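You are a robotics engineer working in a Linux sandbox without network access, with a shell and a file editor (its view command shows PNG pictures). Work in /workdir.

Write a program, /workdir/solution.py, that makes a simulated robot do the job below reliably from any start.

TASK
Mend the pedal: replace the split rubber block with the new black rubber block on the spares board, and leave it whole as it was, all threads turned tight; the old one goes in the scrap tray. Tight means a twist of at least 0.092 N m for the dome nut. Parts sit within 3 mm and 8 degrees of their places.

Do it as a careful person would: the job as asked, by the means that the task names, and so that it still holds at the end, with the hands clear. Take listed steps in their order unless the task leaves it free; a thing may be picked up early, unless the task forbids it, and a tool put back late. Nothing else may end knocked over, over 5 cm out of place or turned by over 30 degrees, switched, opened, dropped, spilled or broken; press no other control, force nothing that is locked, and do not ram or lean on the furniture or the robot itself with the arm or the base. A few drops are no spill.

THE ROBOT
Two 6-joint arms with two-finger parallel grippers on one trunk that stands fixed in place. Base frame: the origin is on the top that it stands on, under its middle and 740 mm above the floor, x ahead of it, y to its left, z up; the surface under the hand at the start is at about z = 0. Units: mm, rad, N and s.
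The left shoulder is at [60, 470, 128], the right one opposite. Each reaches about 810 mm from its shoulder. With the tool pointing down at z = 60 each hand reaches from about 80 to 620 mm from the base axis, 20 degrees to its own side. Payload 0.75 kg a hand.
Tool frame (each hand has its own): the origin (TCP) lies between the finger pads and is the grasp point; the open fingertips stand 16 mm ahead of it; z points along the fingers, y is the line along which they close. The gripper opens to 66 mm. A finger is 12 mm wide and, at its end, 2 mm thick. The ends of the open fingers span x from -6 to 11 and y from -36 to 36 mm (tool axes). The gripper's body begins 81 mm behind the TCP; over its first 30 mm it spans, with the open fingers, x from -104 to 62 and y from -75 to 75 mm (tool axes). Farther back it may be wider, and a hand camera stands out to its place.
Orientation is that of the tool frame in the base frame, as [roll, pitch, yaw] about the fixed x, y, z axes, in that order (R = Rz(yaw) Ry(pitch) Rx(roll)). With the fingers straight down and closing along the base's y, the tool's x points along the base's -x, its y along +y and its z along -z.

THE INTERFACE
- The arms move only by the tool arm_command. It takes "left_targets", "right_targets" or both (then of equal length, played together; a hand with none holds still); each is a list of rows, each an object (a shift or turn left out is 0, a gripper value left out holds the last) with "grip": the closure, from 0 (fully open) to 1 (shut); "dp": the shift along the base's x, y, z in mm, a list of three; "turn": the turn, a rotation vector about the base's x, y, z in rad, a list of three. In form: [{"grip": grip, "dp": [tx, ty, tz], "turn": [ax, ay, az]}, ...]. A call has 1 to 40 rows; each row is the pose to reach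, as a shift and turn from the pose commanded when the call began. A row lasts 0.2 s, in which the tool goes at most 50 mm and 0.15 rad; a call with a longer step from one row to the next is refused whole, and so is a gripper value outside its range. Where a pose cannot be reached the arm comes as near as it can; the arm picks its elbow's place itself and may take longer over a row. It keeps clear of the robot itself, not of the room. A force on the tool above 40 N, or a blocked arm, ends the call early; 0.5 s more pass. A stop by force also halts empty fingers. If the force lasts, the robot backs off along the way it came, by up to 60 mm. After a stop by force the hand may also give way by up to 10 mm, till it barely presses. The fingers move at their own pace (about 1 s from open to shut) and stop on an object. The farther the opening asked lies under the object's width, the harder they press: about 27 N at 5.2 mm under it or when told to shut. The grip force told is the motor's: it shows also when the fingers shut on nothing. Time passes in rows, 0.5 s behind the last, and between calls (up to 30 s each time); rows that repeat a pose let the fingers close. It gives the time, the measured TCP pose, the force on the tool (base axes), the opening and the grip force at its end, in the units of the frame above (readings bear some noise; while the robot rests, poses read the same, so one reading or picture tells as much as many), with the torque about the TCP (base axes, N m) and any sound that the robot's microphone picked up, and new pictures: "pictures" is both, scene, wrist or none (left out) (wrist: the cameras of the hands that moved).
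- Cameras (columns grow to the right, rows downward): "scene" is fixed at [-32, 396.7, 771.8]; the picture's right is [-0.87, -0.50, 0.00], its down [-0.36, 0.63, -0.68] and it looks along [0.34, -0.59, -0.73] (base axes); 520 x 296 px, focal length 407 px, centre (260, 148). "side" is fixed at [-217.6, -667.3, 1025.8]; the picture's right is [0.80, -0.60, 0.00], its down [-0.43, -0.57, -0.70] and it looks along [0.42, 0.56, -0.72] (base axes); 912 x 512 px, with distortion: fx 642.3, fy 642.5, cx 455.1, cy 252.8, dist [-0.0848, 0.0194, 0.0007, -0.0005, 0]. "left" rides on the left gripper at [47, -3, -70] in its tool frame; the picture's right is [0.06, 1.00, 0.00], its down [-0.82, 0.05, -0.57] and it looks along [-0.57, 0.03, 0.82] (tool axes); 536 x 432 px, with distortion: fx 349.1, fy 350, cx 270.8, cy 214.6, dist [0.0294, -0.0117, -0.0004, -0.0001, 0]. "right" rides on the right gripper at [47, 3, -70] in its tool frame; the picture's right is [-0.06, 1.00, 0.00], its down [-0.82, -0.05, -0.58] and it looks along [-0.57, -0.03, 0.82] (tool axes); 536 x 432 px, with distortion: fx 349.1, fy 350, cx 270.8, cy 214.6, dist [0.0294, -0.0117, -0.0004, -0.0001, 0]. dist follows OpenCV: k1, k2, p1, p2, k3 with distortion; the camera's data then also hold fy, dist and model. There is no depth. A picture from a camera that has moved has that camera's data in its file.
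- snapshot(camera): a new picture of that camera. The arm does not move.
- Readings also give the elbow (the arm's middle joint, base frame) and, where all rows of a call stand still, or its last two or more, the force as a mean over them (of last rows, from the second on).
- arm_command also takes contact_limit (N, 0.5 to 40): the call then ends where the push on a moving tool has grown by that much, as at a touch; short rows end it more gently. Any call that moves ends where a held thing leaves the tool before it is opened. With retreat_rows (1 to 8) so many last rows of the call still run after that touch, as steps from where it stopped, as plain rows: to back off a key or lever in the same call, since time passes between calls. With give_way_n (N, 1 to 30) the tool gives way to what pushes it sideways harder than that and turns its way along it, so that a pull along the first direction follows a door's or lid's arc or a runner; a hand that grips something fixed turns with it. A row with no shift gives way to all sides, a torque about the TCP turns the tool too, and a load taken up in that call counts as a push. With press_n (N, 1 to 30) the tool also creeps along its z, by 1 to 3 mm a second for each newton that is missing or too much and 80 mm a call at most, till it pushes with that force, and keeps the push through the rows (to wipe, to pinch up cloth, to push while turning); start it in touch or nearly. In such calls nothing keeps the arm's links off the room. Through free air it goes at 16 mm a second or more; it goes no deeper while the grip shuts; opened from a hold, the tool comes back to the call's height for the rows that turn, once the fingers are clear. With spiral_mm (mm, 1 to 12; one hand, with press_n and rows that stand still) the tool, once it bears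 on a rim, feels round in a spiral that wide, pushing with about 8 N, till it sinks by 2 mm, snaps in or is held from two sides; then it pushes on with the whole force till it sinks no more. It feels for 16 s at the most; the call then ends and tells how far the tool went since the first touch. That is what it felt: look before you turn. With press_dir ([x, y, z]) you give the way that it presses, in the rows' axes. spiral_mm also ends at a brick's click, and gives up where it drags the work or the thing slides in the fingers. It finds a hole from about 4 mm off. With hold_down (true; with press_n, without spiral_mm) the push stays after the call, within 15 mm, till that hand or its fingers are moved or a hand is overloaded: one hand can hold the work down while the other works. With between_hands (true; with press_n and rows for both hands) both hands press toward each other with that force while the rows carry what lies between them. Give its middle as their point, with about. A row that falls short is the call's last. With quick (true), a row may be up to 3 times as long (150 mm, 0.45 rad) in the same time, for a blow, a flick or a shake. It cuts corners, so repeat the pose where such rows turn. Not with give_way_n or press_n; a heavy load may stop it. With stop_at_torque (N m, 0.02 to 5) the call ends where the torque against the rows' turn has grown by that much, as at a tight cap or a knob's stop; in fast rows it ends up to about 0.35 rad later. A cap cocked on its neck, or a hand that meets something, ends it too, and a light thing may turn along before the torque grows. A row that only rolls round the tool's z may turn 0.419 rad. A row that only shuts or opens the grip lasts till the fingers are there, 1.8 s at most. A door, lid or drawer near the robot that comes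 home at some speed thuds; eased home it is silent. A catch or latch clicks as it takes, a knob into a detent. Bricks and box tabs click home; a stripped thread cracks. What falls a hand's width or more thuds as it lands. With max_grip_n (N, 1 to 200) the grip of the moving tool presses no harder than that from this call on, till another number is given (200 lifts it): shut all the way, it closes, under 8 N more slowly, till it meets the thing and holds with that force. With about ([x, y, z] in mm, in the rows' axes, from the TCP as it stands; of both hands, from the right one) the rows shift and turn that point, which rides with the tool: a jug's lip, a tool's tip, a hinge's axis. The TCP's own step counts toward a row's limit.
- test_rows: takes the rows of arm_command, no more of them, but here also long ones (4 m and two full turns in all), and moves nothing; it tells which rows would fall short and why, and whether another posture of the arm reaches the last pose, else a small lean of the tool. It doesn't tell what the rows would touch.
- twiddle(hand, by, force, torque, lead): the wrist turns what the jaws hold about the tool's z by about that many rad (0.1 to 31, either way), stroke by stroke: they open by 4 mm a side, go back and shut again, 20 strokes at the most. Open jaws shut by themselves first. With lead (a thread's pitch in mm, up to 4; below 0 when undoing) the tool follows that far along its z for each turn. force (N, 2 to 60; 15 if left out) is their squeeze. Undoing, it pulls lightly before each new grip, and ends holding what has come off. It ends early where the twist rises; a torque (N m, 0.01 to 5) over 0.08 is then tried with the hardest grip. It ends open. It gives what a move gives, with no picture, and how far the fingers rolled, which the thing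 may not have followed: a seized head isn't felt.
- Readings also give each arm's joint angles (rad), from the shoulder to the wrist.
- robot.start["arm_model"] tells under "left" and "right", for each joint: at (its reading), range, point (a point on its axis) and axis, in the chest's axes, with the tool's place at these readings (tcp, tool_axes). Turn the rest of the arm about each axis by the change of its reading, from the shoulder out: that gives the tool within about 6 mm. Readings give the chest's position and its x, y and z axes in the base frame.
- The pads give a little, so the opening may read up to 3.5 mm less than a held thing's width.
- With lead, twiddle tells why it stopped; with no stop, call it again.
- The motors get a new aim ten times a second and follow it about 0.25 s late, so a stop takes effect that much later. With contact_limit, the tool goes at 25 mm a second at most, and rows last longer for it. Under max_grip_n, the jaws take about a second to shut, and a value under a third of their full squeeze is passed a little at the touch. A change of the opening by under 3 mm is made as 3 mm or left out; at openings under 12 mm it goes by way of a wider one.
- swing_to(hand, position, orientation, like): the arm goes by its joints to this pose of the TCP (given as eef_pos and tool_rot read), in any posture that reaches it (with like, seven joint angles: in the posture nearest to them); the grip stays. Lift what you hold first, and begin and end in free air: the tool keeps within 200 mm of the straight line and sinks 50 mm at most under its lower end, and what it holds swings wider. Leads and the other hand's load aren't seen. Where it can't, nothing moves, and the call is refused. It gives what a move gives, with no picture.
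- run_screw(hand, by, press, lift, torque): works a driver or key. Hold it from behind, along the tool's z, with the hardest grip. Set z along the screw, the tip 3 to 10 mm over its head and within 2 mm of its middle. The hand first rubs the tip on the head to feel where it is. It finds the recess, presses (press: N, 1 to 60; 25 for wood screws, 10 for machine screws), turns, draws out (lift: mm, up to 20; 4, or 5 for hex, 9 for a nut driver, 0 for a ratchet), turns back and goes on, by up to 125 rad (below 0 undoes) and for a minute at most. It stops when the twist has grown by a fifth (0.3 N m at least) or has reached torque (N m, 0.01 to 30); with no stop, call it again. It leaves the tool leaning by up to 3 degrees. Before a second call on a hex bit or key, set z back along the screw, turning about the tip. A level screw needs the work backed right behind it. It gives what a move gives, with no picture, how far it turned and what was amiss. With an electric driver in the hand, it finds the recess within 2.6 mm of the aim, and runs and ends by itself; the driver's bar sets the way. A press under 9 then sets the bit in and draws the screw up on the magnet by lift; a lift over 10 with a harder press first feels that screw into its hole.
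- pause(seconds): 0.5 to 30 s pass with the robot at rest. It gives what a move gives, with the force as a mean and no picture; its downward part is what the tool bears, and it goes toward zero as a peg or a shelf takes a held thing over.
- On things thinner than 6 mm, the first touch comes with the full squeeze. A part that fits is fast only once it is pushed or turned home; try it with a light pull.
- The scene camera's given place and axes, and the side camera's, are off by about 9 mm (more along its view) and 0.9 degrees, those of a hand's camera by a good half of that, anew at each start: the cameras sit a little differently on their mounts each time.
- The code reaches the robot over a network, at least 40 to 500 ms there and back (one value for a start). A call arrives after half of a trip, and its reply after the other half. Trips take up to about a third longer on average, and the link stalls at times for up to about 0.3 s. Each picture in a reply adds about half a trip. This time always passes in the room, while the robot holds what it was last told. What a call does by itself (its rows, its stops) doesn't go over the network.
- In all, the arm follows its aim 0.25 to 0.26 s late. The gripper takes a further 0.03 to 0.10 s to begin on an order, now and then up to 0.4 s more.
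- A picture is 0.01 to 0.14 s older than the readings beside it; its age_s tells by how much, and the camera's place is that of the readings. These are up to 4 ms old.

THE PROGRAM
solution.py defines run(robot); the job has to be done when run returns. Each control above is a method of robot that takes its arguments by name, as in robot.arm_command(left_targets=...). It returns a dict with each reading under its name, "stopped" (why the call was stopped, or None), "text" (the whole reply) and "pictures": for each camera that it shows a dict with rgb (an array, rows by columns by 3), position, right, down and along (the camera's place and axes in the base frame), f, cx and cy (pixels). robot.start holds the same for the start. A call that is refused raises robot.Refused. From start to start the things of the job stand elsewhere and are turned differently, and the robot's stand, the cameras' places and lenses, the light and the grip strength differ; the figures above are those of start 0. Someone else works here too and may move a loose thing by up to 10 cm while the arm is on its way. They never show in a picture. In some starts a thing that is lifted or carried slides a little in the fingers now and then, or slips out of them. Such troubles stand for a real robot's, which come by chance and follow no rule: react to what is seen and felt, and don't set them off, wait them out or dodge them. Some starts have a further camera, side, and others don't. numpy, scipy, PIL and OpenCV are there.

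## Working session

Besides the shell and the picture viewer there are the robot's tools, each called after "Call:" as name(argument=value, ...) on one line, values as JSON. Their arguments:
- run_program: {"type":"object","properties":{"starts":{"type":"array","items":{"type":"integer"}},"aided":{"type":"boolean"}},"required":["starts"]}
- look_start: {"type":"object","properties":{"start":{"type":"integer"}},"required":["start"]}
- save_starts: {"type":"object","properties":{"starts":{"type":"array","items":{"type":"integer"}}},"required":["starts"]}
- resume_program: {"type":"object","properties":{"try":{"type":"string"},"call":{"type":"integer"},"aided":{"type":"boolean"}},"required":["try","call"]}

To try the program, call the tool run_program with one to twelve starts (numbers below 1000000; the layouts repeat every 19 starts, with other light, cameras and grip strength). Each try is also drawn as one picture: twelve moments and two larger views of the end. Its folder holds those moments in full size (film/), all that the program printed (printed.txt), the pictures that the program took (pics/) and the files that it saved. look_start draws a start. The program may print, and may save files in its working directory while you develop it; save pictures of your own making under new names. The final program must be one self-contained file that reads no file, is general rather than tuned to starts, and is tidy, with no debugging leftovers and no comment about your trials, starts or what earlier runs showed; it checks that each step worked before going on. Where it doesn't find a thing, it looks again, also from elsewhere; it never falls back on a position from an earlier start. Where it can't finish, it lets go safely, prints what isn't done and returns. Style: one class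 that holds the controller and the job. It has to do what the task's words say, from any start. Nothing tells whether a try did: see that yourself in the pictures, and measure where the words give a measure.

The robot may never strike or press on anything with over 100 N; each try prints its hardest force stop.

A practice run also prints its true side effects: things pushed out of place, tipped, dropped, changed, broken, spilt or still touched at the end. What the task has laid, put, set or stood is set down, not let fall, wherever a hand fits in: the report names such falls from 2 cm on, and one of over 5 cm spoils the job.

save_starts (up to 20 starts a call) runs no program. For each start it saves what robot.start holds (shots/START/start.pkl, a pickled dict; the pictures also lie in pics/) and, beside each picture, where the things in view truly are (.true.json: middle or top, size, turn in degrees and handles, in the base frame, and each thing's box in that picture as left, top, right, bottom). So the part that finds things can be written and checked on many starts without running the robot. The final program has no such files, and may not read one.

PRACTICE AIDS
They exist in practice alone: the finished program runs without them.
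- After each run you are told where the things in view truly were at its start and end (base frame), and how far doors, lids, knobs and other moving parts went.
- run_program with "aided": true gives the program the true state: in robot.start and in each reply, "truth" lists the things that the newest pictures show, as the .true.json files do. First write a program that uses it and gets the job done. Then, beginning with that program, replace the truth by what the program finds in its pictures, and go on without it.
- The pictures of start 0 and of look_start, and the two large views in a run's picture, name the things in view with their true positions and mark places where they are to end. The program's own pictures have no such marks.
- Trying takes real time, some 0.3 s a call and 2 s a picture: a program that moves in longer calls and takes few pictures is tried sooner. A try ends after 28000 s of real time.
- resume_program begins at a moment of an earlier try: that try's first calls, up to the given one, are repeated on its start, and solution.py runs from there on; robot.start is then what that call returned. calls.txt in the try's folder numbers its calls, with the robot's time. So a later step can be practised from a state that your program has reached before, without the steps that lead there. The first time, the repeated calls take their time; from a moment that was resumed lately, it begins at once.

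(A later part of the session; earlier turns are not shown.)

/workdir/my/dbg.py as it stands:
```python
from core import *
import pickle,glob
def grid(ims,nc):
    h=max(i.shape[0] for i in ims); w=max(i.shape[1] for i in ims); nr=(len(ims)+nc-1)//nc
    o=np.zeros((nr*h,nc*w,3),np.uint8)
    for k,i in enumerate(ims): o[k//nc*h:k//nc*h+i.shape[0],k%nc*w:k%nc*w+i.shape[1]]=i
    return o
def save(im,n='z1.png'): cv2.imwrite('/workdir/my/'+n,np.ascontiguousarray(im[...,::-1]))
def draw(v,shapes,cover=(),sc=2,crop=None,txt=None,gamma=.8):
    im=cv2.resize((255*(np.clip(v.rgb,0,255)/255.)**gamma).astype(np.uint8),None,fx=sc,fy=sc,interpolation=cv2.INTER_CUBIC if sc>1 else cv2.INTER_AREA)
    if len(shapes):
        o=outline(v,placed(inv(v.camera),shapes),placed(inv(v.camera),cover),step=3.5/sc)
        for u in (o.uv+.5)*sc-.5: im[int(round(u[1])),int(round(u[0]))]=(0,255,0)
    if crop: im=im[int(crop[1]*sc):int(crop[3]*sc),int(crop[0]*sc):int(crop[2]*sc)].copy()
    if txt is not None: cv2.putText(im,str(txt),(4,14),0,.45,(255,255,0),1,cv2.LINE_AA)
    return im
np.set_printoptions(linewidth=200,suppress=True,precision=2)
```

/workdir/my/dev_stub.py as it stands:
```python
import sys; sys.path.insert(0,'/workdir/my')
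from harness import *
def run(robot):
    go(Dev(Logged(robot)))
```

Call:
run_program(starts=[4001,4002,4003,4004,4005,4006,4007,4008,4009,4010,4011,4012])

```text
start 4001: the program ran to its end; ended at 1157 s after 587 calls; force stops 0; side effects: none; picture: runs/050_start4001/film.png
truly, at the start (base frame, mm): pedal holder middle [131.0, 74.0, 67.0], turned -76.0 degrees; black rubber block middle [122.0, 107.0, 88.0], turned -76.0 degrees; black rubber block middle [224.0, 114.0, 12.0], turned -12.0 degrees; pedal end plate middle [131.0, 74.0, 126.0], turned -76.0 degrees; dome nut middle [122.0, 107.0, 132.0], turned -76.0 degrees; dome nut middle [139.0, 41.0, 132.0], turned -76.0 degrees; split rubber block middle [139.0, 41.0, 88.0], turned -76.0 degrees; scrap tray top [219.0, -108.0, 4.0], turned -76.0 degrees; folded orange t-shirt middle [310.0, 507.0, 31.0], turned -89.0 degrees; folded blue shorts middle [311.0, -410.0, 24.0], turned -89.0 degrees; folded orange t-shirt middle [318.0, 512.0, 10.0], turned -91.0 degrees; spares board middle [246.0, 258.0, 16.0], turned -91.0 degrees; folded blue shorts middle [317.0, -404.0, 8.0], turned -91.0 degrees; blue shorts middle [572.0, 466.0, 34.0], its own corners (two of the hem, then the upper outer ends) [[523.0, 475.0, 1.0], [530.0, 356.0, 1.0], [638.0, 344.0, 4.0], [664.0, 493.0, 3.0]], the middle of its top edge [592.0, 388.0, 1.0], 18% lying open; pedal leaflet middle [475.0, 98.0, 133.0], turned -94.0 degrees; orange t-shirt middle [584.0, -305.0, 35.0], its own corners (two of the hem, then the upper outer ends) [[503.0, -300.0, 2.0], [579.0, -282.0, 1.0], [600.0, -403.0, 1.0], [523.0, -232.0, 3.0]], the middle of its top edge [676.0, -357.0, 2.0], 17% lying open
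truly, at the end (base frame, mm): pedal holder middle [131.0, 74.0, 67.0], turned -76.0 degrees; black rubber block middle [123.0, 107.0, 88.0], turned -76.0 degrees; black rubber block middle [138.0, 41.0, 88.0], turned 104.0 degrees; pedal end plate middle [131.0, 74.0, 126.0], turned -76.0 degrees; dome nut middle [122.0, 107.0, 132.0], turned -30.0 degrees; dome nut middle [139.0, 41.0, 132.0], turned 110.0 degrees; split rubber block middle [218.0, -109.0, 37.0], turned -121.0 degrees; scrap tray top [219.0, -108.0, 4.0], turned -76.0 degrees; folded blue shorts middle [311.0, -410.0, 24.0], turned -89.0 degrees; folded orange t-shirt middle [310.0, 507.0, 31.0], turned -89.0 degrees; folded blue shorts middle [317.0, -404.0, 8.0], turned -91.0 degrees; folded orange t-shirt middle [318.0, 512.0, 10.0], turned -91.0 degrees; spares board middle [246.0, 258.0, 16.0], turned -91.0 degrees; blue shorts middle [572.0, 466.0, 34.0], its own corners (two of the hem, then the upper outer ends) [[523.0, 475.0, 1.0], [530.0, 356.0, 1.0], [638.0, 344.0, 4.0], [664.0, 493.0, 3.0]], the middle of its top edge [592.0, 388.0, 1.0], 18% lying open; orange t-shirt middle [584.0, -305.0, 35.0], its own corners (two of the hem, then the upper outer ends) [[503.0, -300.0, 2.0], [579.0, -282.0, 1.0], [600.0, -403.0, 1.0], [523.0, -232.0, 3.0]], the middle of its top edge [676.0, -357.0, 2.0], 17% lying open; scrap tray middle [219.0, -108.0, 15.0], turned -76.0 degrees
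Trouble: the left arm was stopped: stopped in row 31 (left hand): the held thing left the tool; the commanded pose is now the measured one.
Trouble: the left arm was stopped: stopped in row 16 (left hand): the held thing left the tool; the commanded pose is now the measured one.
The second dome nut is tight at about 0.17 N m.
The first dome nut is tight at about 0.17 N m.
The pedal is mended.

start 4002: the program ran to its end; ended at 1173 s after 582 calls; force stops 0; side effects: none; picture: runs/050_start4002/film.png
truly, at the start (base frame, mm): pedal holder middle [334.0, 29.0, 67.0], turned -84.0 degrees; black rubber block middle [330.0, 63.0, 88.0], turned -84.0 degrees; black rubber block middle [213.0, -25.0, 33.0], turned -57.0 degrees; pedal end plate middle [334.0, 29.0, 126.0], turned -84.0 degrees; dome nut middle [330.0, 63.0, 132.0], turned -84.0 degrees; dome nut middle [338.0, -5.0, 132.0], turned -84.0 degrees; split rubber block middle [338.0, -5.0, 88.0], turned -84.0 degrees; scrap tray top [267.0, -164.0, 4.0], turned -108.0 degrees; scrap tray middle [267.0, -164.0, 15.0], turned -108.0 degrees; spares board middle [271.0, 228.0, 16.0], turned -91.0 degrees; pedal leaflet middle [538.0, 46.0, 133.0], turned -92.0 degrees; folded blue shorts middle [361.0, -460.0, 24.0], turned -89.0 degrees; folded blue shorts middle [367.0, -454.0, 8.0], turned -91.0 degrees; folded orange t-shirt middle [359.0, 457.0, 31.0], turned -89.0 degrees
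truly, at the end (base frame, mm): pedal holder middle [335.0, 30.0, 67.0], turned -83.0 degrees; black rubber block middle [330.0, 65.0, 88.0], turned -84.0 degrees; black rubber block middle [340.0, -3.0, 88.0], turned 96.0 degrees; pedal end plate middle [334.0, 30.0, 126.0], turned -83.0 degrees; dome nut middle [331.0, 64.0, 132.0], turned -76.0 degrees; dome nut middle [339.0, -3.0, 132.0], turned -78.0 degrees; split rubber block middle [266.0, -165.0, 37.0], turned 27.0 degrees; scrap tray top [267.0, -164.0, 4.0], turned -108.0 degrees; folded orange t-shirt middle [359.0, 457.0, 31.0], turned -89.0 degrees; folded blue shorts middle [361.0, -460.0, 24.0], turned -89.0 degrees; folded orange t-shirt middle [368.0, 462.0, 10.0], turned -91.0 degrees; folded blue shorts middle [367.0, -454.0, 8.0], turned -91.0 degrees; spares board middle [271.0, 228.0, 16.0], turned -91.0 degrees; scrap tray middle [267.0, -164.0, 15.0], turned -108.0 degrees; blue shorts middle [622.0, 417.0, 34.0], its own corners (two of the hem, then the upper outer ends) [[573.0, 425.0, 1.0], [580.0, 306.0, 1.0], [687.0, 295.0, 4.0], [713.0, 443.0, 3.0]], the middle of its top edge [642.0, 338.0, 1.0], 18% lying open; orange t-shirt middle [634.0, -355.0, 35.0], its own corners (two of the hem, then the upper outer ends) [[553.0, -350.0, 2.0], [629.0, -332.0, 1.0], [650.0, -453.0, 1.0], [573.0, -282.0, 3.0]], the middle of its top edge [726.0, -407.0, 2.0], 17% lying open
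Trouble: the end plate is not where it was.
The second dome nut is tight at about 0.21 N m.
The first dome nut is tight at about 0.21 N m.
The pedal is mended.

start 4003: the program ran to its end; ended at 831 s after 458 calls; force stops 0; side effects: none; picture: runs/050_start4003/film.png
truly, at the start (base frame, mm): pedal holder middle [315.0, 21.0, 67.0], turned -84.0 degrees; black rubber block middle [312.0, 55.0, 88.0], turned -84.0 degrees; black rubber block middle [218.0, 219.0, 45.0], turned 158.0 degrees; pedal end plate middle [315.0, 21.0, 126.0], turned -84.0 degrees; dome nut middle [312.0, 55.0, 132.0], turned -84.0 degrees; dome nut middle [318.0, -12.0, 132.0], turned -84.0 degrees; split rubber block middle [318.0, -12.0, 88.0], turned -84.0 degrees; scrap tray top [266.0, -179.0, 4.0], turned -108.0 degrees; spares board middle [267.0, 214.0, 16.0], turned -88.0 degrees; scrap tray middle [266.0, -179.0, 15.0], turned -108.0 degrees; pedal leaflet middle [544.0, 11.0, 133.0], turned -104.0 degrees; folded orange t-shirt middle [360.0, 457.0, 31.0], turned -89.0 degrees; folded orange t-shirt middle [368.0, 462.0, 10.0], turned -91.0 degrees
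truly, at the end (base frame, mm): pedal holder middle [315.0, 21.0, 67.0], turned -84.0 degrees; black rubber block middle [311.0, 55.0, 88.0], turned -85.0 degrees; black rubber block middle [319.0, -13.0, 88.0], turned 6.0 degrees; pedal end plate middle [315.0, 21.0, 126.0], turned -85.0 degrees; dome nut middle [312.0, 55.0, 132.0], turned -138.0 degrees; dome nut middle [318.0, -13.0, 132.0], turned -17.0 degrees; split rubber block middle [265.0, -180.0, 37.0], turned -153.0 degrees; scrap tray top [266.0, -178.0, 4.0], turned -108.0 degrees; folded orange t-shirt middle [360.0, 457.0, 31.0], turned -89.0 degrees; folded blue shorts middle [361.0, -460.0, 24.0], turned -89.0 degrees; folded blue shorts middle [367.0, -454.0, 8.0], turned -91.0 degrees; folded orange t-shirt middle [368.0, 462.0, 10.0], turned -91.0 degrees; spares board middle [267.0, 214.0, 16.0], turned -88.0 degrees; scrap tray middle [266.0, -178.0, 15.0], turned -108.0 degrees; blue shorts middle [622.0, 416.0, 34.0], its own corners (two of the hem, then the upper outer ends) [[573.0, 425.0, 1.0], [580.0, 306.0, 1.0], [688.0, 294.0, 4.0], [714.0, 443.0, 3.0]], the middle of its top edge [642.0, 338.0, 1.0], 18% lying open; orange t-shirt middle [634.0, -355.0, 35.0], its own corners (two of the hem, then the upper outer ends) [[553.0, -350.0, 2.0], [629.0, -332.0, 1.0], [650.0, -453.0, 1.0], [573.0, -282.0, 3.0]], the middle of its top edge [726.0, -407.0, 2.0], 17% lying open
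The second dome nut is tight at about 0.20 N m.
The first dome nut is tight at about 0.18 N m.
The pedal is mended.

start 4004: the program ran to its end; ended at 1032 s after 541 calls; force stops 0; side effects: none; picture: runs/050_start4004/film.png
truly, at the start (base frame, mm): pedal holder middle [277.0, 14.0, 67.0], turned -101.0 degrees; black rubber block middle [283.0, 48.0, 88.0], turned -101.0 degrees; black rubber block middle [300.0, 136.0, 45.0], turned -29.0 degrees; pedal end plate middle [277.0, 14.0, 126.0], turned -101.0 degrees; dome nut middle [283.0, 48.0, 132.0], turned -101.0 degrees; dome nut middle [270.0, -19.0, 132.0], turned -101.0 degrees; split rubber block middle [270.0, -19.0, 88.0], turned -101.0 degrees; scrap tray top [261.0, -185.0, 4.0], turned -94.0 degrees; spares board middle [282.0, 213.0, 16.0], turned -97.0 degrees; scrap tray middle [261.0, -185.0, 15.0], turned -94.0 degrees; pedal leaflet middle [549.0, 46.0, 133.0], turned -101.0 degrees; folded orange t-shirt middle [360.0, 457.0, 31.0], turned -89.0 degrees; folded blue shorts middle [361.0, -460.0, 24.0], turned -89.0 degrees; folded blue shorts middle [367.0, -454.0, 8.0], turned -91.0 degrees; folded orange t-shirt middle [368.0, 462.0, 10.0], turned -91.0 degrees
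truly, at the end (base frame, mm): pedal holder middle [277.0, 14.0, 67.0], turned -101.0 degrees; black rubber block middle [283.0, 48.0, 88.0], turned -100.0 degrees; black rubber block middle [270.0, -19.0, 88.0], turned -11.0 degrees; pedal end plate middle [276.0, 15.0, 126.0], turned -101.0 degrees; dome nut middle [283.0, 48.0, 132.0], turned 12.0 degrees; dome nut middle [270.0, -19.0, 132.0], turned 9.0 degrees; split rubber block middle [260.0, -186.0, 37.0], turned -139.0 degrees; scrap tray top [261.0, -186.0, 4.0], turned -94.0 degrees; folded blue shorts middle [361.0, -460.0, 24.0], turned -89.0 degrees; folded orange t-shirt middle [360.0, 457.0, 31.0], turned -89.0 degrees; folded blue shorts middle [367.0, -454.0, 8.0], turned -91.0 degrees; folded orange t-shirt middle [368.0, 462.0, 10.0], turned -91.0 degrees; spares board middle [282.0, 213.0, 16.0], turned -97.0 degrees; scrap tray middle [261.0, -186.0, 15.0], turned -94.0 degrees; orange t-shirt middle [634.0, -355.0, 35.0], its own corners (two of the hem, then the upper outer ends) [[553.0, -350.0, 2.0], [629.0, -332.0, 1.0], [650.0, -453.0, 1.0], [573.0, -282.0, 3.0]], the middle of its top edge [726.0, -407.0, 2.0], 17% lying open; blue shorts middle [622.0, 416.0, 34.0], its own corners (two of the hem, then the upper outer ends) [[573.0, 425.0, 1.0], [580.0, 306.0, 1.0], [688.0, 294.0, 4.0], [714.0, 443.0, 3.0]], the middle of its top edge [642.0, 338.0, 1.0], 18% lying open
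The second dome nut is tight at about 0.20 N m.
The first dome nut is tight at about 0.17 N m.
The pedal is mended.

start 4005: the program ran to its end; ended at 981 s after 500 calls; force stops 0; side effects: none; picture: runs/050_start4005/film.png
truly, at the start (base frame, mm): pedal holder middle [282.0, -81.0, 67.0], turned -101.0 degrees; black rubber block middle [289.0, -47.0, 88.0], turned -101.0 degrees; black rubber block middle [299.0, 66.0, 45.0], turned -24.0 degrees; pedal end plate middle [282.0, -81.0, 126.0], turned -101.0 degrees; dome nut middle [289.0, -47.0, 132.0], turned -101.0 degrees; dome nut middle [276.0, -114.0, 132.0], turned -101.0 degrees; split rubber block middle [276.0, -114.0, 88.0], turned -101.0 degrees; scrap tray top [258.0, -265.0, 4.0], turned -84.0 degrees; folded orange t-shirt middle [359.0, 357.0, 31.0], turned -89.0 degrees; scrap tray middle [258.0, -265.0, 15.0], turned -84.0 degrees; folded orange t-shirt middle [368.0, 362.0, 10.0], turned -91.0 degrees; pedal leaflet middle [526.0, -61.0, 133.0], turned -91.0 degrees; blue shorts middle [622.0, 317.0, 34.0], its own corners (two of the hem, then the upper outer ends) [[573.0, 325.0, 1.0], [580.0, 206.0, 1.0], [687.0, 195.0, 4.0], [713.0, 343.0, 3.0]], the middle of its top edge [642.0, 238.0, 1.0], 18% lying open; inner tube box middle [440.0, 650.0, -48.0], turned -97.0 degrees; inner tube box middle [440.0, 745.0, -48.0], turned -90.0 degrees; spares board middle [267.0, 117.0, 16.0], turned -75.0 degrees
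truly, at the end (base frame, mm): pedal holder middle [282.0, -81.0, 67.0], turned -101.0 degrees; black rubber block middle [289.0, -47.0, 88.0], turned -101.0 degrees; black rubber block middle [276.0, -114.0, 88.0], turned -11.0 degrees; pedal end plate middle [282.0, -81.0, 126.0], turned -102.0 degrees; dome nut middle [289.0, -47.0, 132.0], turned -88.0 degrees; dome nut middle [276.0, -114.0, 132.0], turned 129.0 degrees; split rubber block middle [259.0, -265.0, 37.0], turned -129.0 degrees; scrap tray top [258.0, -265.0, 4.0], turned -84.0 degrees; folded orange t-shirt middle [359.0, 357.0, 31.0], turned -89.0 degrees; folded orange t-shirt middle [368.0, 362.0, 10.0], turned -91.0 degrees; folded blue shorts middle [361.0, -560.0, 24.0], turned -89.0 degrees; scrap tray middle [258.0, -265.0, 15.0], turned -84.0 degrees; folded blue shorts middle [367.0, -554.0, 8.0], turned -91.0 degrees; spares board middle [267.0, 117.0, 16.0], turned -75.0 degrees; blue shorts middle [622.0, 317.0, 34.0], its own corners (two of the hem, then the upper outer ends) [[573.0, 325.0, 1.0], [580.0, 206.0, 1.0], [687.0, 195.0, 4.0], [713.0, 343.0, 3.0]], the middle of its top edge [642.0, 238.0, 1.0], 18% lying open; orange t-shirt middle [634.0, -455.0, 35.0], its own corners (two of the hem, then the upper outer ends) [[554.0, -450.0, 2.0], [629.0, -432.0, 1.0], [651.0, -553.0, 1.0], [573.0, -382.0, 3.0]], the middle of its top edge [726.0, -507.0, 2.0], 17% lying open
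The second dome nut is tight at about 0.18 N m.
The first dome nut is tight at about 0.16 N m.
The pedal is mended.

start 4006: the program ran to its end; ended at 1073 s after 564 calls; force stops 0; side effects: none; picture: runs/050_start4006/film.png
truly, at the start (base frame, mm): pedal holder middle [139.0, 115.0, 67.0], turned -120.0 degrees; black rubber block middle [157.0, 144.0, 88.0], turned -120.0 degrees; black rubber block middle [322.0, 344.0, 33.0], turned -40.0 degrees; pedal end plate middle [139.0, 115.0, 126.0], turned -120.0 degrees; dome nut middle [157.0, 144.0, 132.0], turned -120.0 degrees; dome nut middle [122.0, 85.0, 132.0], turned -120.0 degrees; split rubber block middle [122.0, 85.0, 88.0], turned -120.0 degrees; scrap tray top [196.0, -78.0, 4.0], turned -78.0 degrees; folded blue shorts middle [311.0, -360.0, 24.0], turned -89.0 degrees; spares board middle [220.0, 308.0, 16.0], turned -90.0 degrees; folded blue shorts middle [317.0, -354.0, 8.0], turned -91.0 degrees; folded orange t-shirt middle [310.0, 557.0, 31.0], turned -89.0 degrees; pedal leaflet middle [479.0, 105.0, 133.0], turned -84.0 degrees; folded orange t-shirt middle [318.0, 562.0, 10.0], turned -91.0 degrees; blue shorts middle [572.0, 516.0, 34.0], its own corners (two of the hem, then the upper outer ends) [[523.0, 525.0, 1.0], [530.0, 406.0, 1.0], [638.0, 394.0, 4.0], [664.0, 543.0, 3.0]], the middle of its top edge [592.0, 438.0, 1.0], 18% lying open
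truly, at the end (base frame, mm): pedal holder middle [139.0, 114.0, 67.0], turned -120.0 degrees; black rubber block middle [157.0, 144.0, 88.0], turned -121.0 degrees; black rubber block middle [122.0, 85.0, 88.0], turned 149.0 degrees; pedal end plate middle [139.0, 114.0, 126.0], turned -120.0 degrees; dome nut middle [157.0, 144.0, 132.0], turned -53.0 degrees; dome nut middle [122.0, 85.0, 132.0], turned -82.0 degrees; split rubber block middle [193.0, -81.0, 37.0], turned -168.0 degrees; scrap tray top [196.0, -78.0, 4.0], turned -78.0 degrees; folded blue shorts middle [311.0, -360.0, 24.0], turned -89.0 degrees; folded blue shorts middle [317.0, -354.0, 8.0], turned -91.0 degrees; folded orange t-shirt middle [310.0, 557.0, 31.0], turned -89.0 degrees; spares board middle [220.0, 308.0, 16.0], turned -90.0 degrees; folded orange t-shirt middle [318.0, 562.0, 10.0], turned -91.0 degrees; blue shorts middle [572.0, 516.0, 34.0], its own corners (two of the hem, then the upper outer ends) [[523.0, 525.0, 1.0], [530.0, 406.0, 1.0], [638.0, 394.0, 4.0], [664.0, 543.0, 3.0]], the middle of its top edge [592.0, 438.0, 1.0], 18% lying open; pedal leaflet middle [479.0, 105.0, 133.0], turned -84.0 degrees; orange t-shirt middle [584.0, -255.0, 35.0], its own corners (two of the hem, then the upper outer ends) [[503.0, -250.0, 2.0], [579.0, -232.0, 1.0], [600.0, -353.0, 1.0], [523.0, -182.0, 3.0]], the middle of its top edge [676.0, -307.0, 2.0], 17% lying open
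Trouble: the left arm was stopped: stopped in row 5 (left hand): the held thing left the tool; the commanded pose is now the measured one.
The second dome nut is tight at about 0.19 N m.
The first dome nut is tight at about 0.24 N m.
The pedal is mended.

start 4007: the program ran to its end; ended at 891 s after 502 calls; force stops 0; side effects: none; picture: runs/050_start4007/film.png
truly, at the start (base frame, mm): pedal holder middle [348.0, 9.0, 67.0], turned -79.0 degrees; black rubber block middle [342.0, 42.0, 88.0], turned -79.0 degrees; black rubber block middle [282.0, 145.0, 45.0], turned 86.0 degrees; pedal end plate middle [348.0, 9.0, 126.0], turned -79.0 degrees; dome nut middle [342.0, 42.0, 132.0], turned -79.0 degrees; dome nut middle [354.0, -24.0, 132.0], turned -79.0 degrees; split rubber block middle [354.0, -24.0, 88.0], turned -79.0 degrees; scrap tray top [263.0, -171.0, 4.0], turned -104.0 degrees; scrap tray middle [263.0, -171.0, 15.0], turned -104.0 degrees; spares board middle [282.0, 221.0, 16.0], turned -97.0 degrees; pedal leaflet middle [554.0, -3.0, 133.0], turned -91.0 degrees; folded blue shorts middle [361.0, -460.0, 24.0], turned -89.0 degrees; folded blue shorts middle [367.0, -454.0, 8.0], turned -91.0 degrees; folded orange t-shirt middle [360.0, 457.0, 31.0], turned -89.0 degrees
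truly, at the end (base frame, mm): pedal holder middle [348.0, 9.0, 67.0], turned -79.0 degrees; black rubber block middle [342.0, 43.0, 88.0], turned -80.0 degrees; black rubber block middle [354.0, -24.0, 88.0], turned -79.0 degrees; pedal end plate middle [347.0, 8.0, 126.0], turned -80.0 degrees; dome nut middle [341.0, 42.0, 132.0], turned -114.0 degrees; dome nut middle [354.0, -24.0, 132.0], turned 156.0 degrees; split rubber block middle [262.0, -172.0, 37.0], turned 30.0 degrees; scrap tray top [263.0, -171.0, 4.0], turned -104.0 degrees; folded orange t-shirt middle [360.0, 457.0, 31.0], turned -89.0 degrees; folded blue shorts middle [361.0, -460.0, 24.0], turned -89.0 degrees; folded blue shorts middle [367.0, -454.0, 8.0], turned -91.0 degrees; folded orange t-shirt middle [368.0, 462.0, 10.0], turned -91.0 degrees; spares board middle [282.0, 221.0, 16.0], turned -97.0 degrees; scrap tray middle [263.0, -171.0, 15.0], turned -104.0 degrees; blue shorts middle [622.0, 416.0, 34.0], its own corners (two of the hem, then the upper outer ends) [[573.0, 425.0, 1.0], [580.0, 306.0, 1.0], [688.0, 294.0, 4.0], [714.0, 443.0, 3.0]], the middle of its top edge [642.0, 338.0, 1.0], 18% lying open; orange t-shirt middle [634.0, -355.0, 35.0], its own corners (two of the hem, then the upper outer ends) [[553.0, -350.0, 2.0], [629.0, -332.0, 1.0], [650.0, -453.0, 1.0], [573.0, -282.0, 3.0]], the middle of its top edge [726.0, -407.0, 2.0], 17% lying open
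The second dome nut is tight at about 0.20 N m.
The first dome nut is tight at about 0.18 N m.
The pedal is mended.

start 4008: the program ran to its end; ended at 975 s after 575 calls; force stops 0; side effects: none; picture: runs/050_start4008/film.png
truly, at the start (base frame, mm): pedal holder middle [360.0, 34.0, 67.0], turned -87.0 degrees; black rubber block middle [358.0, 68.0, 88.0], turned -87.0 degrees; black rubber block middle [315.0, 190.0, 45.0], turned -128.0 degrees; pedal end plate middle [360.0, 34.0, 126.0], turned -87.0 degrees; dome nut middle [358.0, 68.0, 132.0], turned -87.0 degrees; dome nut middle [362.0, 0.0, 132.0], turned -87.0 degrees; split rubber block middle [362.0, 0.0, 88.0], turned -87.0 degrees; scrap tray top [245.0, -137.0, 4.0], turned -92.0 degrees; scrap tray middle [245.0, -137.0, 15.0], turned -92.0 degrees; spares board middle [268.0, 223.0, 16.0], turned -84.0 degrees; pedal leaflet middle [542.0, 20.0, 133.0], turned -89.0 degrees; folded orange t-shirt middle [360.0, 457.0, 31.0], turned -89.0 degrees; folded orange t-shirt middle [368.0, 462.0, 10.0], turned -91.0 degrees; folded blue shorts middle [361.0, -460.0, 24.0], turned -89.0 degrees
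truly, at the end (base frame, mm): pedal holder middle [361.0, 33.0, 67.0], turned -88.0 degrees; black rubber block middle [359.0, 67.0, 88.0], turned -88.0 degrees; black rubber block middle [361.0, -1.0, 88.0], turned 92.0 degrees; pedal end plate middle [360.0, 33.0, 126.0], turned -87.0 degrees; dome nut middle [359.0, 67.0, 132.0], turned -96.0 degrees; dome nut middle [362.0, -1.0, 132.0], turned -101.0 degrees; split rubber block middle [244.0, -137.0, 37.0], turned 44.0 degrees; scrap tray top [245.0, -137.0, 4.0], turned -92.0 degrees; folded orange t-shirt middle [360.0, 457.0, 31.0], turned -89.0 degrees; folded blue shorts middle [361.0, -460.0, 24.0], turned -89.0 degrees; folded blue shorts middle [367.0, -454.0, 8.0], turned -91.0 degrees; spares board middle [268.0, 223.0, 16.0], turned -84.0 degrees; scrap tray middle [245.0, -137.0, 15.0], turned -92.0 degrees; orange t-shirt middle [634.0, -355.0, 35.0], its own corners (two of the hem, then the upper outer ends) [[553.0, -350.0, 2.0], [629.0, -332.0, 1.0], [650.0, -453.0, 1.0], [573.0, -282.0, 3.0]], the middle of its top edge [726.0, -407.0, 2.0], 17% lying open; blue shorts middle [622.0, 416.0, 34.0], its own corners (two of the hem, then the upper outer ends) [[573.0, 425.0, 1.0], [580.0, 306.0, 1.0], [688.0, 294.0, 4.0], [714.0, 443.0, 3.0]], the middle of its top edge [642.0, 338.0, 1.0], 18% lying open
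Trouble: the scrap tray is not to be seen.
The second dome nut is tight at about 0.27 N m.
The first dome nut is tight at about 0.21 N m.
The pedal is mended.

start 4009: the program ran to its end; ended at 1163 s after 627 calls; force stops 0; side effects: none; picture: runs/050_start4009/film.png
truly, at the start (base frame, mm): pedal holder middle [328.0, 15.0, 67.0], turned -75.0 degrees; black rubber block middle [319.0, 48.0, 88.0], turned -75.0 degrees; black rubber block middle [365.0, 123.0, 33.0], turned -129.0 degrees; pedal end plate middle [328.0, 15.0, 126.0], turned -75.0 degrees; dome nut middle [319.0, 48.0, 132.0], turned -75.0 degrees; dome nut middle [337.0, -18.0, 132.0], turned -75.0 degrees; split rubber block middle [337.0, -18.0, 88.0], turned -75.0 degrees; scrap tray top [281.0, -192.0, 4.0], turned -92.0 degrees; spares board middle [252.0, 207.0, 16.0], turned -88.0 degrees; scrap tray middle [281.0, -192.0, 15.0], turned -92.0 degrees; pedal leaflet middle [537.0, -6.0, 133.0], turned -87.0 degrees; folded orange t-shirt middle [360.0, 457.0, 31.0], turned -89.0 degrees; folded blue shorts middle [361.0, -460.0, 24.0], turned -89.0 degrees
truly, at the end (base frame, mm): pedal holder middle [328.0, 15.0, 67.0], turned -75.0 degrees; black rubber block middle [319.0, 48.0, 88.0], turned -74.0 degrees; black rubber block middle [337.0, -18.0, 88.0], turned -74.0 degrees; pedal end plate middle [328.0, 15.0, 126.0], turned -74.0 degrees; dome nut middle [319.0, 48.0, 132.0], turned -145.0 degrees; dome nut middle [337.0, -18.0, 132.0], turned -12.0 degrees; split rubber block middle [273.0, -200.0, 37.0], turned 43.0 degrees; scrap tray top [281.0, -192.0, 4.0], turned -92.0 degrees; folded orange t-shirt middle [360.0, 457.0, 31.0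], turned -89.0 degrees; folded blue shorts middle [361.0, -460.0, 24.0], turned -89.0 degrees; folded blue shorts middle [367.0, -454.0, 8.0], turned -91.0 degrees; folded orange t-shirt middle [368.0, 462.0, 10.0], turned -91.0 degrees; spares board middle [252.0, 207.0, 16.0], turned -88.0 degrees; scrap tray middle [281.0, -192.0, 15.0], turned -92.0 degrees; blue shorts middle [622.0, 416.0, 34.0], its own corners (two of the hem, then the upper outer ends) [[573.0, 425.0, 1.0], [580.0, 306.0, 1.0], [688.0, 294.0, 4.0], [714.0, 443.0, 3.0]], the middle of its top edge [642.0, 338.0, 1.0], 18% lying open; orange t-shirt middle [634.0, -355.0, 35.0], its own corners (two of the hem, then the upper outer ends) [[553.0, -350.0, 2.0], [629.0, -332.0, 1.0], [650.0, -453.0, 1.0], [573.0, -282.0, 3.0]], the middle of its top edge [726.0, -407.0, 2.0], 17% lying open
Trouble: the split block is not where it was put.
Trouble: the end plate is not to be seen.
Trouble: the end plate is not to be seen.
The second dome nut is tight at about 0.19 N m.
The first dome nut is tight at about 0.20 N m.
The pedal is mended.

start 4010: the program ran to its end; ended at 1052 s after 556 calls; force stops 2, the hardest at 40 N; side effects: none; picture: runs/050_start4010/film.png
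truly, at the start (base frame, mm): pedal holder middle [182.0, 14.0, 67.0], turned -64.0 degrees; black rubber block middle [167.0, 45.0, 88.0], turned -64.0 degrees; black rubber block middle [385.0, 148.0, 33.0], turned -15.0 degrees; pedal end plate middle [182.0, 14.0, 126.0], turned -64.0 degrees; dome nut middle [167.0, 45.0, 132.0], turned -64.0 degrees; dome nut middle [197.0, -16.0, 132.0], turned -64.0 degrees; split rubber block middle [197.0, -16.0, 88.0], turned -64.0 degrees; scrap tray top [273.0, -174.0, 4.0], turned -100.0 degrees; scrap tray middle [273.0, -174.0, 15.0], turned -100.0 degrees; spares board middle [277.0, 221.0, 16.0], turned -85.0 degrees; pedal leaflet middle [534.0, 38.0, 133.0], turned -93.0 degrees
truly, at the end (base frame, mm): pedal holder middle [183.0, 15.0, 67.0], turned -64.0 degrees; black rubber block middle [168.0, 45.0, 88.0], turned -64.0 degrees; black rubber block middle [198.0, -16.0, 88.0], turned 26.0 degrees; pedal end plate middle [183.0, 14.0, 126.0], turned -64.0 degrees; dome nut middle [168.0, 45.0, 132.0], turned -174.0 degrees; dome nut middle [198.0, -16.0, 132.0], turned 77.0 degrees; split rubber block middle [271.0, -173.0, 37.0], turned -147.0 degrees; scrap tray top [273.0, -174.0, 4.0], turned -100.0 degrees; folded orange t-shirt middle [359.0, 457.0, 31.0], turned -89.0 degrees; folded blue shorts middle [361.0, -460.0, 24.0], turned -89.0 degrees; folded orange t-shirt middle [368.0, 462.0, 10.0], turned -91.0 degrees; folded blue shorts middle [367.0, -454.0, 8.0], turned -91.0 degrees; spares board middle [277.0, 221.0, 16.0], turned -85.0 degrees; scrap tray middle [273.0, -174.0, 15.0], turned -100.0 degrees; blue shorts middle [622.0, 417.0, 34.0], its own corners (two of the hem, then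 the upper outer ends) [[573.0, 425.0, 1.0], [580.0, 306.0, 1.0], [687.0, 295.0, 4.0], [713.0, 443.0, 3.0]], the middle of its top edge [642.0, 338.0, 1.0], 18% lying open; orange t-shirt middle [634.0, -355.0, 35.0], its own corners (two of the hem, then the upper outer ends) [[553.0, -350.0, 2.0], [629.0, -332.0, 1.0], [650.0, -453.0, 1.0], [573.0, -282.0, 3.0]], the middle of its top edge [726.0, -407.0, 2.0], 17% lying open
Trouble: the left arm was stopped: stopped in row 1 (left hand): the force on the tool passed its limit at 40 N (the readings are from after the stop); the commanded pose is now the measured one.
The second dome nut is tight at about 0.23 N m.
The first dome nut is tight at about 0.23 N m.
The pedal is mended.

start 4011: the program ran to its end; ended at 934 s after 585 calls; force stops 0; side effects: none; picture: runs/050_start4011/film.png
truly, at the start (base frame, mm): pedal holder middle [347.0, -36.0, 67.0], turned -113.0 degrees; black rubber block middle [360.0, -5.0, 88.0], turned -113.0 degrees; black rubber block middle [226.0, 148.0, 45.0], turned 156.0 degrees; pedal end plate middle [347.0, -36.0, 126.0], turned -113.0 degrees; dome nut middle [360.0, -5.0, 132.0], turned -113.0 degrees; dome nut middle [334.0, -67.0, 132.0], turned -113.0 degrees; split rubber block middle [334.0, -67.0, 88.0], turned -113.0 degrees; scrap tray top [257.0, -227.0, 4.0], turned -101.0 degrees; scrap tray middle [257.0, -227.0, 15.0], turned -101.0 degrees; spares board middle [260.0, 159.0, 16.0], turned -95.0 degrees; pedal leaflet middle [550.0, -23.0, 133.0], turned -90.0 degrees; folded blue shorts middle [361.0, -510.0, 24.0], turned -89.0 degrees; folded blue shorts middle [367.0, -504.0, 8.0], turned -91.0 degrees; folded orange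 t-shirt middle [360.0, 407.0, 31.0], turned -89.0 degrees
truly, at the end (base frame, mm): pedal holder middle [347.0, -36.0, 67.0], turned -113.0 degrees; black rubber block middle [360.0, -5.0, 88.0], turned -113.0 degrees; black rubber block middle [333.0, -68.0, 88.0], turned 158.0 degrees; pedal end plate middle [347.0, -36.0, 126.0], turned -113.0 degrees; dome nut middle [360.0, -5.0, 132.0], turned 53.0 degrees; dome nut middle [333.0, -67.0, 132.0], turned -133.0 degrees; split rubber block middle [256.0, -229.0, 37.0], turned -146.0 degrees; scrap tray top [257.0, -227.0, 4.0], turned -101.0 degrees; folded orange t-shirt middle [360.0, 407.0, 31.0], turned -89.0 degrees; folded orange t-shirt middle [368.0, 412.0, 10.0], turned -91.0 degrees; folded blue shorts middle [361.0, -510.0, 24.0], turned -89.0 degrees; folded blue shorts middle [367.0, -504.0, 8.0], turned -91.0 degrees; scrap tray middle [257.0, -227.0, 15.0], turned -101.0 degrees; spares board middle [260.0, 159.0, 16.0], turned -95.0 degrees; orange t-shirt middle [634.0, -405.0, 35.0], its own corners (two of the hem, then the upper outer ends) [[553.0, -400.0, 2.0], [629.0, -382.0, 1.0], [650.0, -503.0, 1.0], [573.0, -332.0, 3.0]], the middle of its top edge [726.0, -457.0, 2.0], 17% lying open; blue shorts middle [622.0, 366.0, 34.0], its own corners (two of the hem, then the upper outer ends) [[573.0, 375.0, 1.0], [580.0, 256.0, 1.0], [688.0, 244.0, 4.0], [714.0, 393.0, 3.0]], the middle of its top edge [642.0, 288.0, 1.0], 18% lying open
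The second dome nut is tight at about 0.27 N m.
The first dome nut is tight at about 0.24 N m.
The pedal is mended.

start 4012: the program ran to its end; ended at 926 s after 522 calls; force stops 0; side effects: none; picture: runs/050_start4012/film.png
truly, at the start (base frame, mm): pedal holder middle [337.0, 12.0, 67.0], turned -89.0 degrees; black rubber block middle [336.0, 46.0, 88.0], turned -89.0 degrees; black rubber block middle [207.0, 70.0, 33.0], turned -92.0 degrees; pedal end plate middle [337.0, 12.0, 126.0], turned -89.0 degrees; dome nut middle [336.0, 46.0, 132.0], turned -89.0 degrees; dome nut middle [337.0, -22.0, 132.0], turned -89.0 degrees; split rubber block middle [337.0, -22.0, 88.0], turned -89.0 degrees; scrap tray top [250.0, -177.0, 4.0], turned -121.0 degrees; scrap tray middle [250.0, -177.0, 15.0], turned -121.0 degrees; spares board middle [248.0, 197.0, 16.0], turned -83.0 degrees; pedal leaflet middle [541.0, 5.0, 133.0], turned -91.0 degrees; folded blue shorts middle [361.0, -460.0, 24.0], turned -89.0 degrees; folded blue shorts middle [367.0, -454.0, 8.0], turned -91.0 degrees
truly, at the end (base frame, mm): pedal holder middle [337.0, 12.0, 67.0], turned -89.0 degrees; black rubber block middle [337.0, 46.0, 88.0], turned -86.0 degrees; black rubber block middle [337.0, -22.0, 88.0], turned -89.0 degrees; pedal end plate middle [337.0, 12.0, 126.0], turned -88.0 degrees; dome nut middle [336.0, 46.0, 132.0], turned 150.0 degrees; dome nut middle [337.0, -22.0, 132.0], turned 142.0 degrees; split rubber block middle [249.0, -176.0, 37.0], turned -167.0 degrees; scrap tray top [250.0, -177.0, 4.0], turned -121.0 degrees; folded orange t-shirt middle [360.0, 457.0, 31.0], turned -89.0 degrees; folded blue shorts middle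 [361.0, -460.0, 24.0], turned -89.0 degrees; folded blue shorts middle [367.0, -454.0, 8.0], turned -91.0 degrees; folded orange t-shirt middle [368.0, 462.0, 10.0], turned -91.0 degrees; spares board middle [248.0, 197.0, 16.0], turned -83.0 degrees; scrap tray middle [250.0, -177.0, 15.0], turned -121.0 degrees; blue shorts middle [622.0, 416.0, 34.0], its own corners (two of the hem, then the upper outer ends) [[573.0, 425.0, 1.0], [580.0, 306.0, 1.0], [688.0, 294.0, 4.0], [714.0, 443.0, 3.0]], the middle of its top edge [642.0, 338.0, 1.0], 18% lying open; orange t-shirt middle [634.0, -355.0, 35.0], its own corners (two of the hem, then the upper outer ends) [[553.0, -350.0, 2.0], [629.0, -332.0, 1.0], [650.0, -453.0, 1.0], [573.0, -282.0, 3.0]], the middle of its top edge [726.0, -407.0, 2.0], 17% lying open
The second dome nut is tight at about 0.23 N m.
The first dome nut is tight at about 0.21 N m.
The pedal is mended.
```

```bash
cd /workdir; cp my/dev_stub.py solution.py; for s in 4008 4009 4010; do echo $s; grep "pause" runs/050_start$s/calls.txt | tr '\n' ';'; done
```

```text
4008
81 174.0 s pause;4009
240 483.1 s pause;326 634.8 s pause;362 709.1 s pause;4010
183 411.8 s pause;
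```

Call:
run_program(starts=[4008,4009,4010], aided=true)

```text
start 4008: the program ran to its end; ended at 988 s after 583 calls; force stops 0; side effects: none; picture: runs/051_start4008/film.png
truly, at the start (base frame, mm): pedal holder middle [360.0, 34.0, 67.0], turned -87.0 degrees; black rubber block middle [358.0, 68.0, 88.0], turned -87.0 degrees; black rubber block middle [315.0, 190.0, 45.0], turned -128.0 degrees; pedal end plate middle [360.0, 34.0, 126.0], turned -87.0 degrees; dome nut middle [358.0, 68.0, 132.0], turned -87.0 degrees; dome nut middle [362.0, 0.0, 132.0], turned -87.0 degrees; split rubber block middle [362.0, 0.0, 88.0], turned -87.0 degrees; scrap tray top [245.0, -137.0, 4.0], turned -92.0 degrees; scrap tray middle [245.0, -137.0, 15.0], turned -92.0 degrees; spares board middle [268.0, 223.0, 16.0], turned -84.0 degrees; pedal leaflet middle [542.0, 20.0, 133.0], turned -89.0 degrees; folded orange t-shirt middle [360.0, 457.0, 31.0], turned -89.0 degrees; folded orange t-shirt middle [368.0, 462.0, 10.0], turned -91.0 degrees; folded blue shorts middle [361.0, -460.0, 24.0], turned -89.0 degrees
truly, at the end (base frame, mm): pedal holder middle [361.0, 33.0, 67.0], turned -88.0 degrees; black rubber block middle [359.0, 67.0, 88.0], turned -87.0 degrees; black rubber block middle [362.0, -1.0, 88.0], turned 92.0 degrees; pedal end plate middle [360.0, 34.0, 126.0], turned -88.0 degrees; dome nut middle [359.0, 67.0, 132.0], turned 75.0 degrees; dome nut middle [362.0, -1.0, 132.0], turned -132.0 degrees; split rubber block middle [246.0, -137.0, 37.0], turned 44.0 degrees; scrap tray top [245.0, -137.0, 4.0], turned -92.0 degrees; folded orange t-shirt middle [360.0, 457.0, 31.0], turned -89.0 degrees; folded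 blue shorts middle [361.0, -460.0, 24.0], turned -89.0 degrees; folded blue shorts middle [367.0, -454.0, 8.0], turned -91.0 degrees; folded orange t-shirt middle [368.0, 462.0, 10.0], turned -91.0 degrees; spares board middle [268.0, 223.0, 16.0], turned -84.0 degrees; scrap tray middle [245.0, -137.0, 15.0], turned -92.0 degrees; orange t-shirt middle [634.0, -355.0, 35.0], its own corners (two of the hem, then the upper outer ends) [[553.0, -350.0, 2.0], [629.0, -332.0, 1.0], [650.0, -453.0, 1.0], [573.0, -282.0, 3.0]], the middle of its top edge [726.0, -407.0, 2.0], 17% lying open; blue shorts middle [622.0, 416.0, 34.0], its own corners (two of the hem, then the upper outer ends) [[573.0, 425.0, 1.0], [580.0, 306.0, 1.0], [688.0, 294.0, 4.0], [714.0, 443.0, 3.0]], the middle of its top edge [642.0, 338.0, 1.0], 18% lying open
Trouble: the scrap tray is not to be seen.
The second dome nut is tight at about 0.19 N m.
The first dome nut is tight at about 0.27 N m.
The pedal is mended.

start 4009: the program ran to its end; ended at 1014 s after 564 calls; force stops 0; side effects: none; picture: runs/051_start4009/film.png
truly, at the start (base frame, mm): pedal holder middle [328.0, 15.0, 67.0], turned -75.0 degrees; black rubber block middle [319.0, 48.0, 88.0], turned -75.0 degrees; black rubber block middle [365.0, 123.0, 33.0], turned -129.0 degrees; pedal end plate middle [328.0, 15.0, 126.0], turned -75.0 degrees; dome nut middle [319.0, 48.0, 132.0], turned -75.0 degrees; dome nut middle [337.0, -18.0, 132.0], turned -75.0 degrees; split rubber block middle [337.0, -18.0, 88.0], turned -75.0 degrees; scrap tray top [281.0, -192.0, 4.0], turned -92.0 degrees; spares board middle [252.0, 207.0, 16.0], turned -88.0 degrees; scrap tray middle [281.0, -192.0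, 15.0], turned -92.0 degrees; pedal leaflet middle [537.0, -6.0, 133.0], turned -87.0 degrees; folded orange t-shirt middle [360.0, 457.0, 31.0], turned -89.0 degrees; folded blue shorts middle [361.0, -460.0, 24.0], turned -89.0 degrees
truly, at the end (base frame, mm): pedal holder middle [328.0, 15.0, 67.0], turned -75.0 degrees; black rubber block middle [319.0, 48.0, 88.0], turned -73.0 degrees; black rubber block middle [337.0, -19.0, 88.0], turned -75.0 degrees; pedal end plate middle [328.0, 16.0, 126.0], turned -75.0 degrees; dome nut middle [319.0, 48.0, 132.0], turned -104.0 degrees; dome nut middle [337.0, -18.0, 132.0], turned -25.0 degrees; split rubber block middle [279.0, -192.0, 37.0], turned 43.0 degrees; scrap tray top [281.0, -192.0, 4.0], turned -92.0 degrees; folded orange t-shirt middle [360.0, 457.0, 31.0], turned -89.0 degrees; folded blue shorts middle [361.0, -460.0, 24.0], turned -89.0 degrees; folded blue shorts middle [367.0, -454.0, 8.0], turned -91.0 degrees; folded orange t-shirt middle [368.0, 462.0, 10.0], turned -91.0 degrees; spares board middle [252.0, 207.0, 16.0], turned -88.0 degrees; scrap tray middle [281.0, -192.0, 15.0], turned -92.0 degrees; blue shorts middle [622.0, 416.0, 34.0], its own corners (two of the hem, then the upper outer ends) [[573.0, 425.0, 1.0], [580.0, 306.0, 1.0], [688.0, 294.0, 4.0], [714.0, 443.0, 3.0]], the middle of its top edge [642.0, 338.0, 1.0], 18% lying open; orange t-shirt middle [634.0, -355.0, 35.0], its own corners (two of the hem, then the upper outer ends) [[553.0, -350.0, 2.0], [629.0, -332.0, 1.0], [650.0, -453.0, 1.0], [573.0, -282.0, 3.0]], the middle of its top edge [726.0, -407.0, 2.0], 17% lying open
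Trouble: the left arm was stopped: stopped in row 1 (left hand): the held thing left the tool; the commanded pose is now the measured one.
The second dome nut is tight at about 0.21 N m.
The first dome nut is tight at about 0.20 N m.
The pedal is mended.

start 4010: the program ran to its end; ended at 934 s after 494 calls; force stops 0; side effects: none; picture: runs/051_start4010/film.png
truly, at the start (base frame, mm): pedal holder middle [182.0, 14.0, 67.0], turned -64.0 degrees; black rubber block middle [167.0, 45.0, 88.0], turned -64.0 degrees; black rubber block middle [385.0, 148.0, 33.0], turned -15.0 degrees; pedal end plate middle [182.0, 14.0, 126.0], turned -64.0 degrees; dome nut middle [167.0, 45.0, 132.0], turned -64.0 degrees; dome nut middle [197.0, -16.0, 132.0], turned -64.0 degrees; split rubber block middle [197.0, -16.0, 88.0], turned -64.0 degrees; scrap tray top [273.0, -174.0, 4.0], turned -100.0 degrees; scrap tray middle [273.0, -174.0, 15.0], turned -100.0 degrees; spares board middle [277.0, 221.0, 16.0], turned -85.0 degrees; pedal leaflet middle [534.0, 38.0, 133.0], turned -93.0 degrees
truly, at the end (base frame, mm): pedal holder middle [182.0, 14.0, 67.0], turned -64.0 degrees; black rubber block middle [167.0, 45.0, 88.0], turned -64.0 degrees; black rubber block middle [196.0, -16.0, 88.0], turned 25.0 degrees; pedal end plate middle [181.0, 14.0, 126.0], turned -64.0 degrees; dome nut middle [167.0, 45.0, 132.0], turned -76.0 degrees; dome nut middle [197.0, -16.0, 132.0], turned 59.0 degrees; split rubber block middle [271.0, -175.0, 37.0], turned -145.0 degrees; scrap tray top [273.0, -174.0, 4.0], turned -100.0 degrees; folded orange t-shirt middle [359.0, 457.0, 31.0], turned -89.0 degrees; folded blue shorts middle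 [361.0, -460.0, 24.0], turned -89.0 degrees; folded blue shorts middle [367.0, -454.0, 8.0], turned -91.0 degrees; folded orange t-shirt middle [368.0, 462.0, 10.0], turned -91.0 degrees; spares board middle [277.0, 221.0, 16.0], turned -85.0 degrees; scrap tray middle [273.0, -174.0, 15.0], turned -100.0 degrees; blue shorts middle [622.0, 417.0, 34.0], its own corners (two of the hem, then the upper outer ends) [[573.0, 425.0, 1.0], [580.0, 306.0, 1.0], [687.0, 295.0, 4.0], [713.0, 443.0, 3.0]], the middle of its top edge [642.0, 338.0, 1.0], 18% lying open; orange t-shirt middle [634.0, -355.0, 35.0], its own corners (two of the hem, then the upper outer ends) [[553.0, -350.0, 2.0], [629.0, -332.0, 1.0], [650.0, -453.0, 1.0], [573.0, -282.0, 3.0]], the middle of its top edge [726.0, -407.0, 2.0], 17% lying open
The second dome nut is tight at about 0.22 N m.
The first dome nut is tight at about 0.16 N m.
The pedal is mended.
```

```bash
cd /workdir; cp my/old/final_049.py solution.py; grep -n "TROUBLE\|^STEP" runs/051_start40*/log.txt | cut -d/ -f2- | cut -c1-170 | grep -B1 TROUBLE
```

```text
051_start4008/log.txt:74:STEP 1 find ['scrap tray'] after call 54 t 128.2
051_start4008/log.txt:109:    TROUBLE the scrap tray is not to be seen
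--
051_start4009/log.txt:505:STEP 8 put_on ['end plate'] after call 264 t 525.0
051_start4009/log.txt:533:    TROUBLE the left arm was stopped: stopped in row 1 (left hand): the held thing left the tool; the commanded pose is now the measured one
```

```bash
cd /workdir; sed -n 74,118p runs/051_start4008/log.txt | grep -v "arm \|swi " | cut -c1-170; cd my; cat pv.py; ls ../runs/050_start4009/pics | grep png | tr '\n' ' ' | cut -c1-1800
```

```text
STEP 1 find ['scrap tray'] after call 54 t 128.2
#56 snapshot {'camera': 'right'}
    OFF holder pedal [360.0, 34.0, 67.0] yaw -87.0 tilt 0 err [-12.8   6.3   0. ]
    OFF end plate pedal [360.0, 34.0, 126.0] yaw -87.0 tilt 0 err [-12.8   6.3  -0.2]
    OFF first dome nut pedal [362.0, 0.0, 132.0] yaw -87.0 tilt 0 err [-11.9   6.3   0.3]
    OFF second dome nut pedal [358.0, 68.0, 132.0] yaw -87.0 tilt 0 err [-13.7   6.3   0.3]
    OFF split block pedal [362.0, 0.0, 88.0] yaw -87.0 tilt 0 err [-11.9   6.3   0. ]
    OFF sound block pedal [358.0, 68.0, 88.0] yaw -87.0 tilt 0 err [-13.7   6.3   0. ]
    match 0.94 0.86 [ 251.06 -139.7     0.  ] 1.0
    fit scrap tray 0.33 233 0.95 [ 2.43  0.89 -1.51 -0.15 -0.    0.21] 1.0
#60 snapshot {'camera': 'left'}
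#62 snapshot {'camera': 'left'}
#64 snapshot {'camera': 'left'}
#66 snapshot {'camera': 'left'}
#70 snapshot {'camera': 'right'}
#72 snapshot {'camera': 'right'}
#74 snapshot {'camera': 'right'}
#76 snapshot {'camera': 'right'}
#78 snapshot {'camera': 'right'}
    match 0.94 0.84 [ 250.63 -140.25    0.  ] 1.0
    fit scrap tray 0.33 230 0.95 [ 2.84  0.99 -1.39 -0.13  0.03  0.43] 1.0
    TROUBLE the scrap tray is not to be seen
#79 pause {'seconds': 0.5}
#87 snapshot {'camera': 'left'}
# pv.py run a b [ncol]: montage of the program's pictures number a..b (by order)
from dbg import *
import sys
fs=sorted(glob.glob(f'/workdir/runs/{sys.argv[1]}/pics/*.png'))
if len(sys.argv)==2: print(' '.join(f"{i}:{f.split('/')[-1][:-4]}" for i,f in enumerate(fs))); sys.exit()
idx=[int(a) for a in sys.argv[2].split(',')] if ',' in sys.argv[2] else range(*map(int,sys.argv[2].split(':')))
sc=float(sys.argv[4]) if len(sys.argv)>4 else .6
ims=[]
for i in idx:
    im=cv2.resize(cv2.imread(fs[i])[...,::-1],None,fx=sc,fy=sc,interpolation=cv2.INTER_AREA).copy(); cv2.putText(im,f"{i} {fs[i].split('/')[-1][:-4]}",(4,14),0,.45,(255,255,0),1,cv2.LINE_AA); ims.append(im)
save(grid(ims,int(sys.argv[3]) if len(sys.argv)>3 else 5))
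000_left.png 000_right.png 000_scene.png 000_side.png 006_left.png 008_left.png 011_left.png 013_left.png 018_right.png 021_right.png 023_right.png 026_right.png 031_left.png 034_left.png 036_left.png 039_left.png 042_left.png 044_left.png 047_left.png 049_left.png 054_right.png 057_right.png 059_right.png 062_right.png 064_right.png 067_right.png 069_right.png 072_right.png 076_right.png 080_left.png 088_right.png 091_right.png 152_right.png 158_right.png 162_right.png 167_left.png 170_left.png 216_left.png 219_left.png 223_left.png 228_left.png 231_left.png 237_left.png 242_left.png 247_left.png 251_left.png 257_right.png 260_right.png 265_right.png 271_right.png 274_right.png 278_right.png 288_left.png 291_right.png 293_right.png 296_left.png 301_left.png 303_left.png 308_left.png 313_left.png 318_left.png 323_left.png 329_left.png 334_left.png 340_left.png 343_right.png 348_left.png 350_left.png 352_left.png 354_left.png 358_right.png 360_right.png 362_right.png 364_right.png 367_right.png 369_right.png 378_left.png 382_right.png 386_left.png 388_left.png 390_left.png 392_left.png 396_right.png 398_right.png 400_right.png 403_right.png 405_right.png 407_right.png 416_left.png 420_right.png 422_right.png 427_left.png 430_left.png 435_left.png 440_left.png 446_left.png 451_left.png 456_left.png 458_left.png 460_left.png 464_left.png 467_left.png 470_left.png 476_left.png 481_left.png 486_left.png 492_left.png 497_left.png 501_left.png 505_left.png 581_left.png 583_left.png 589_right.png 592_right.png 597_right.png 603_right.png 605_right.png 609_right.png 612_right.png 615_right.png 
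```

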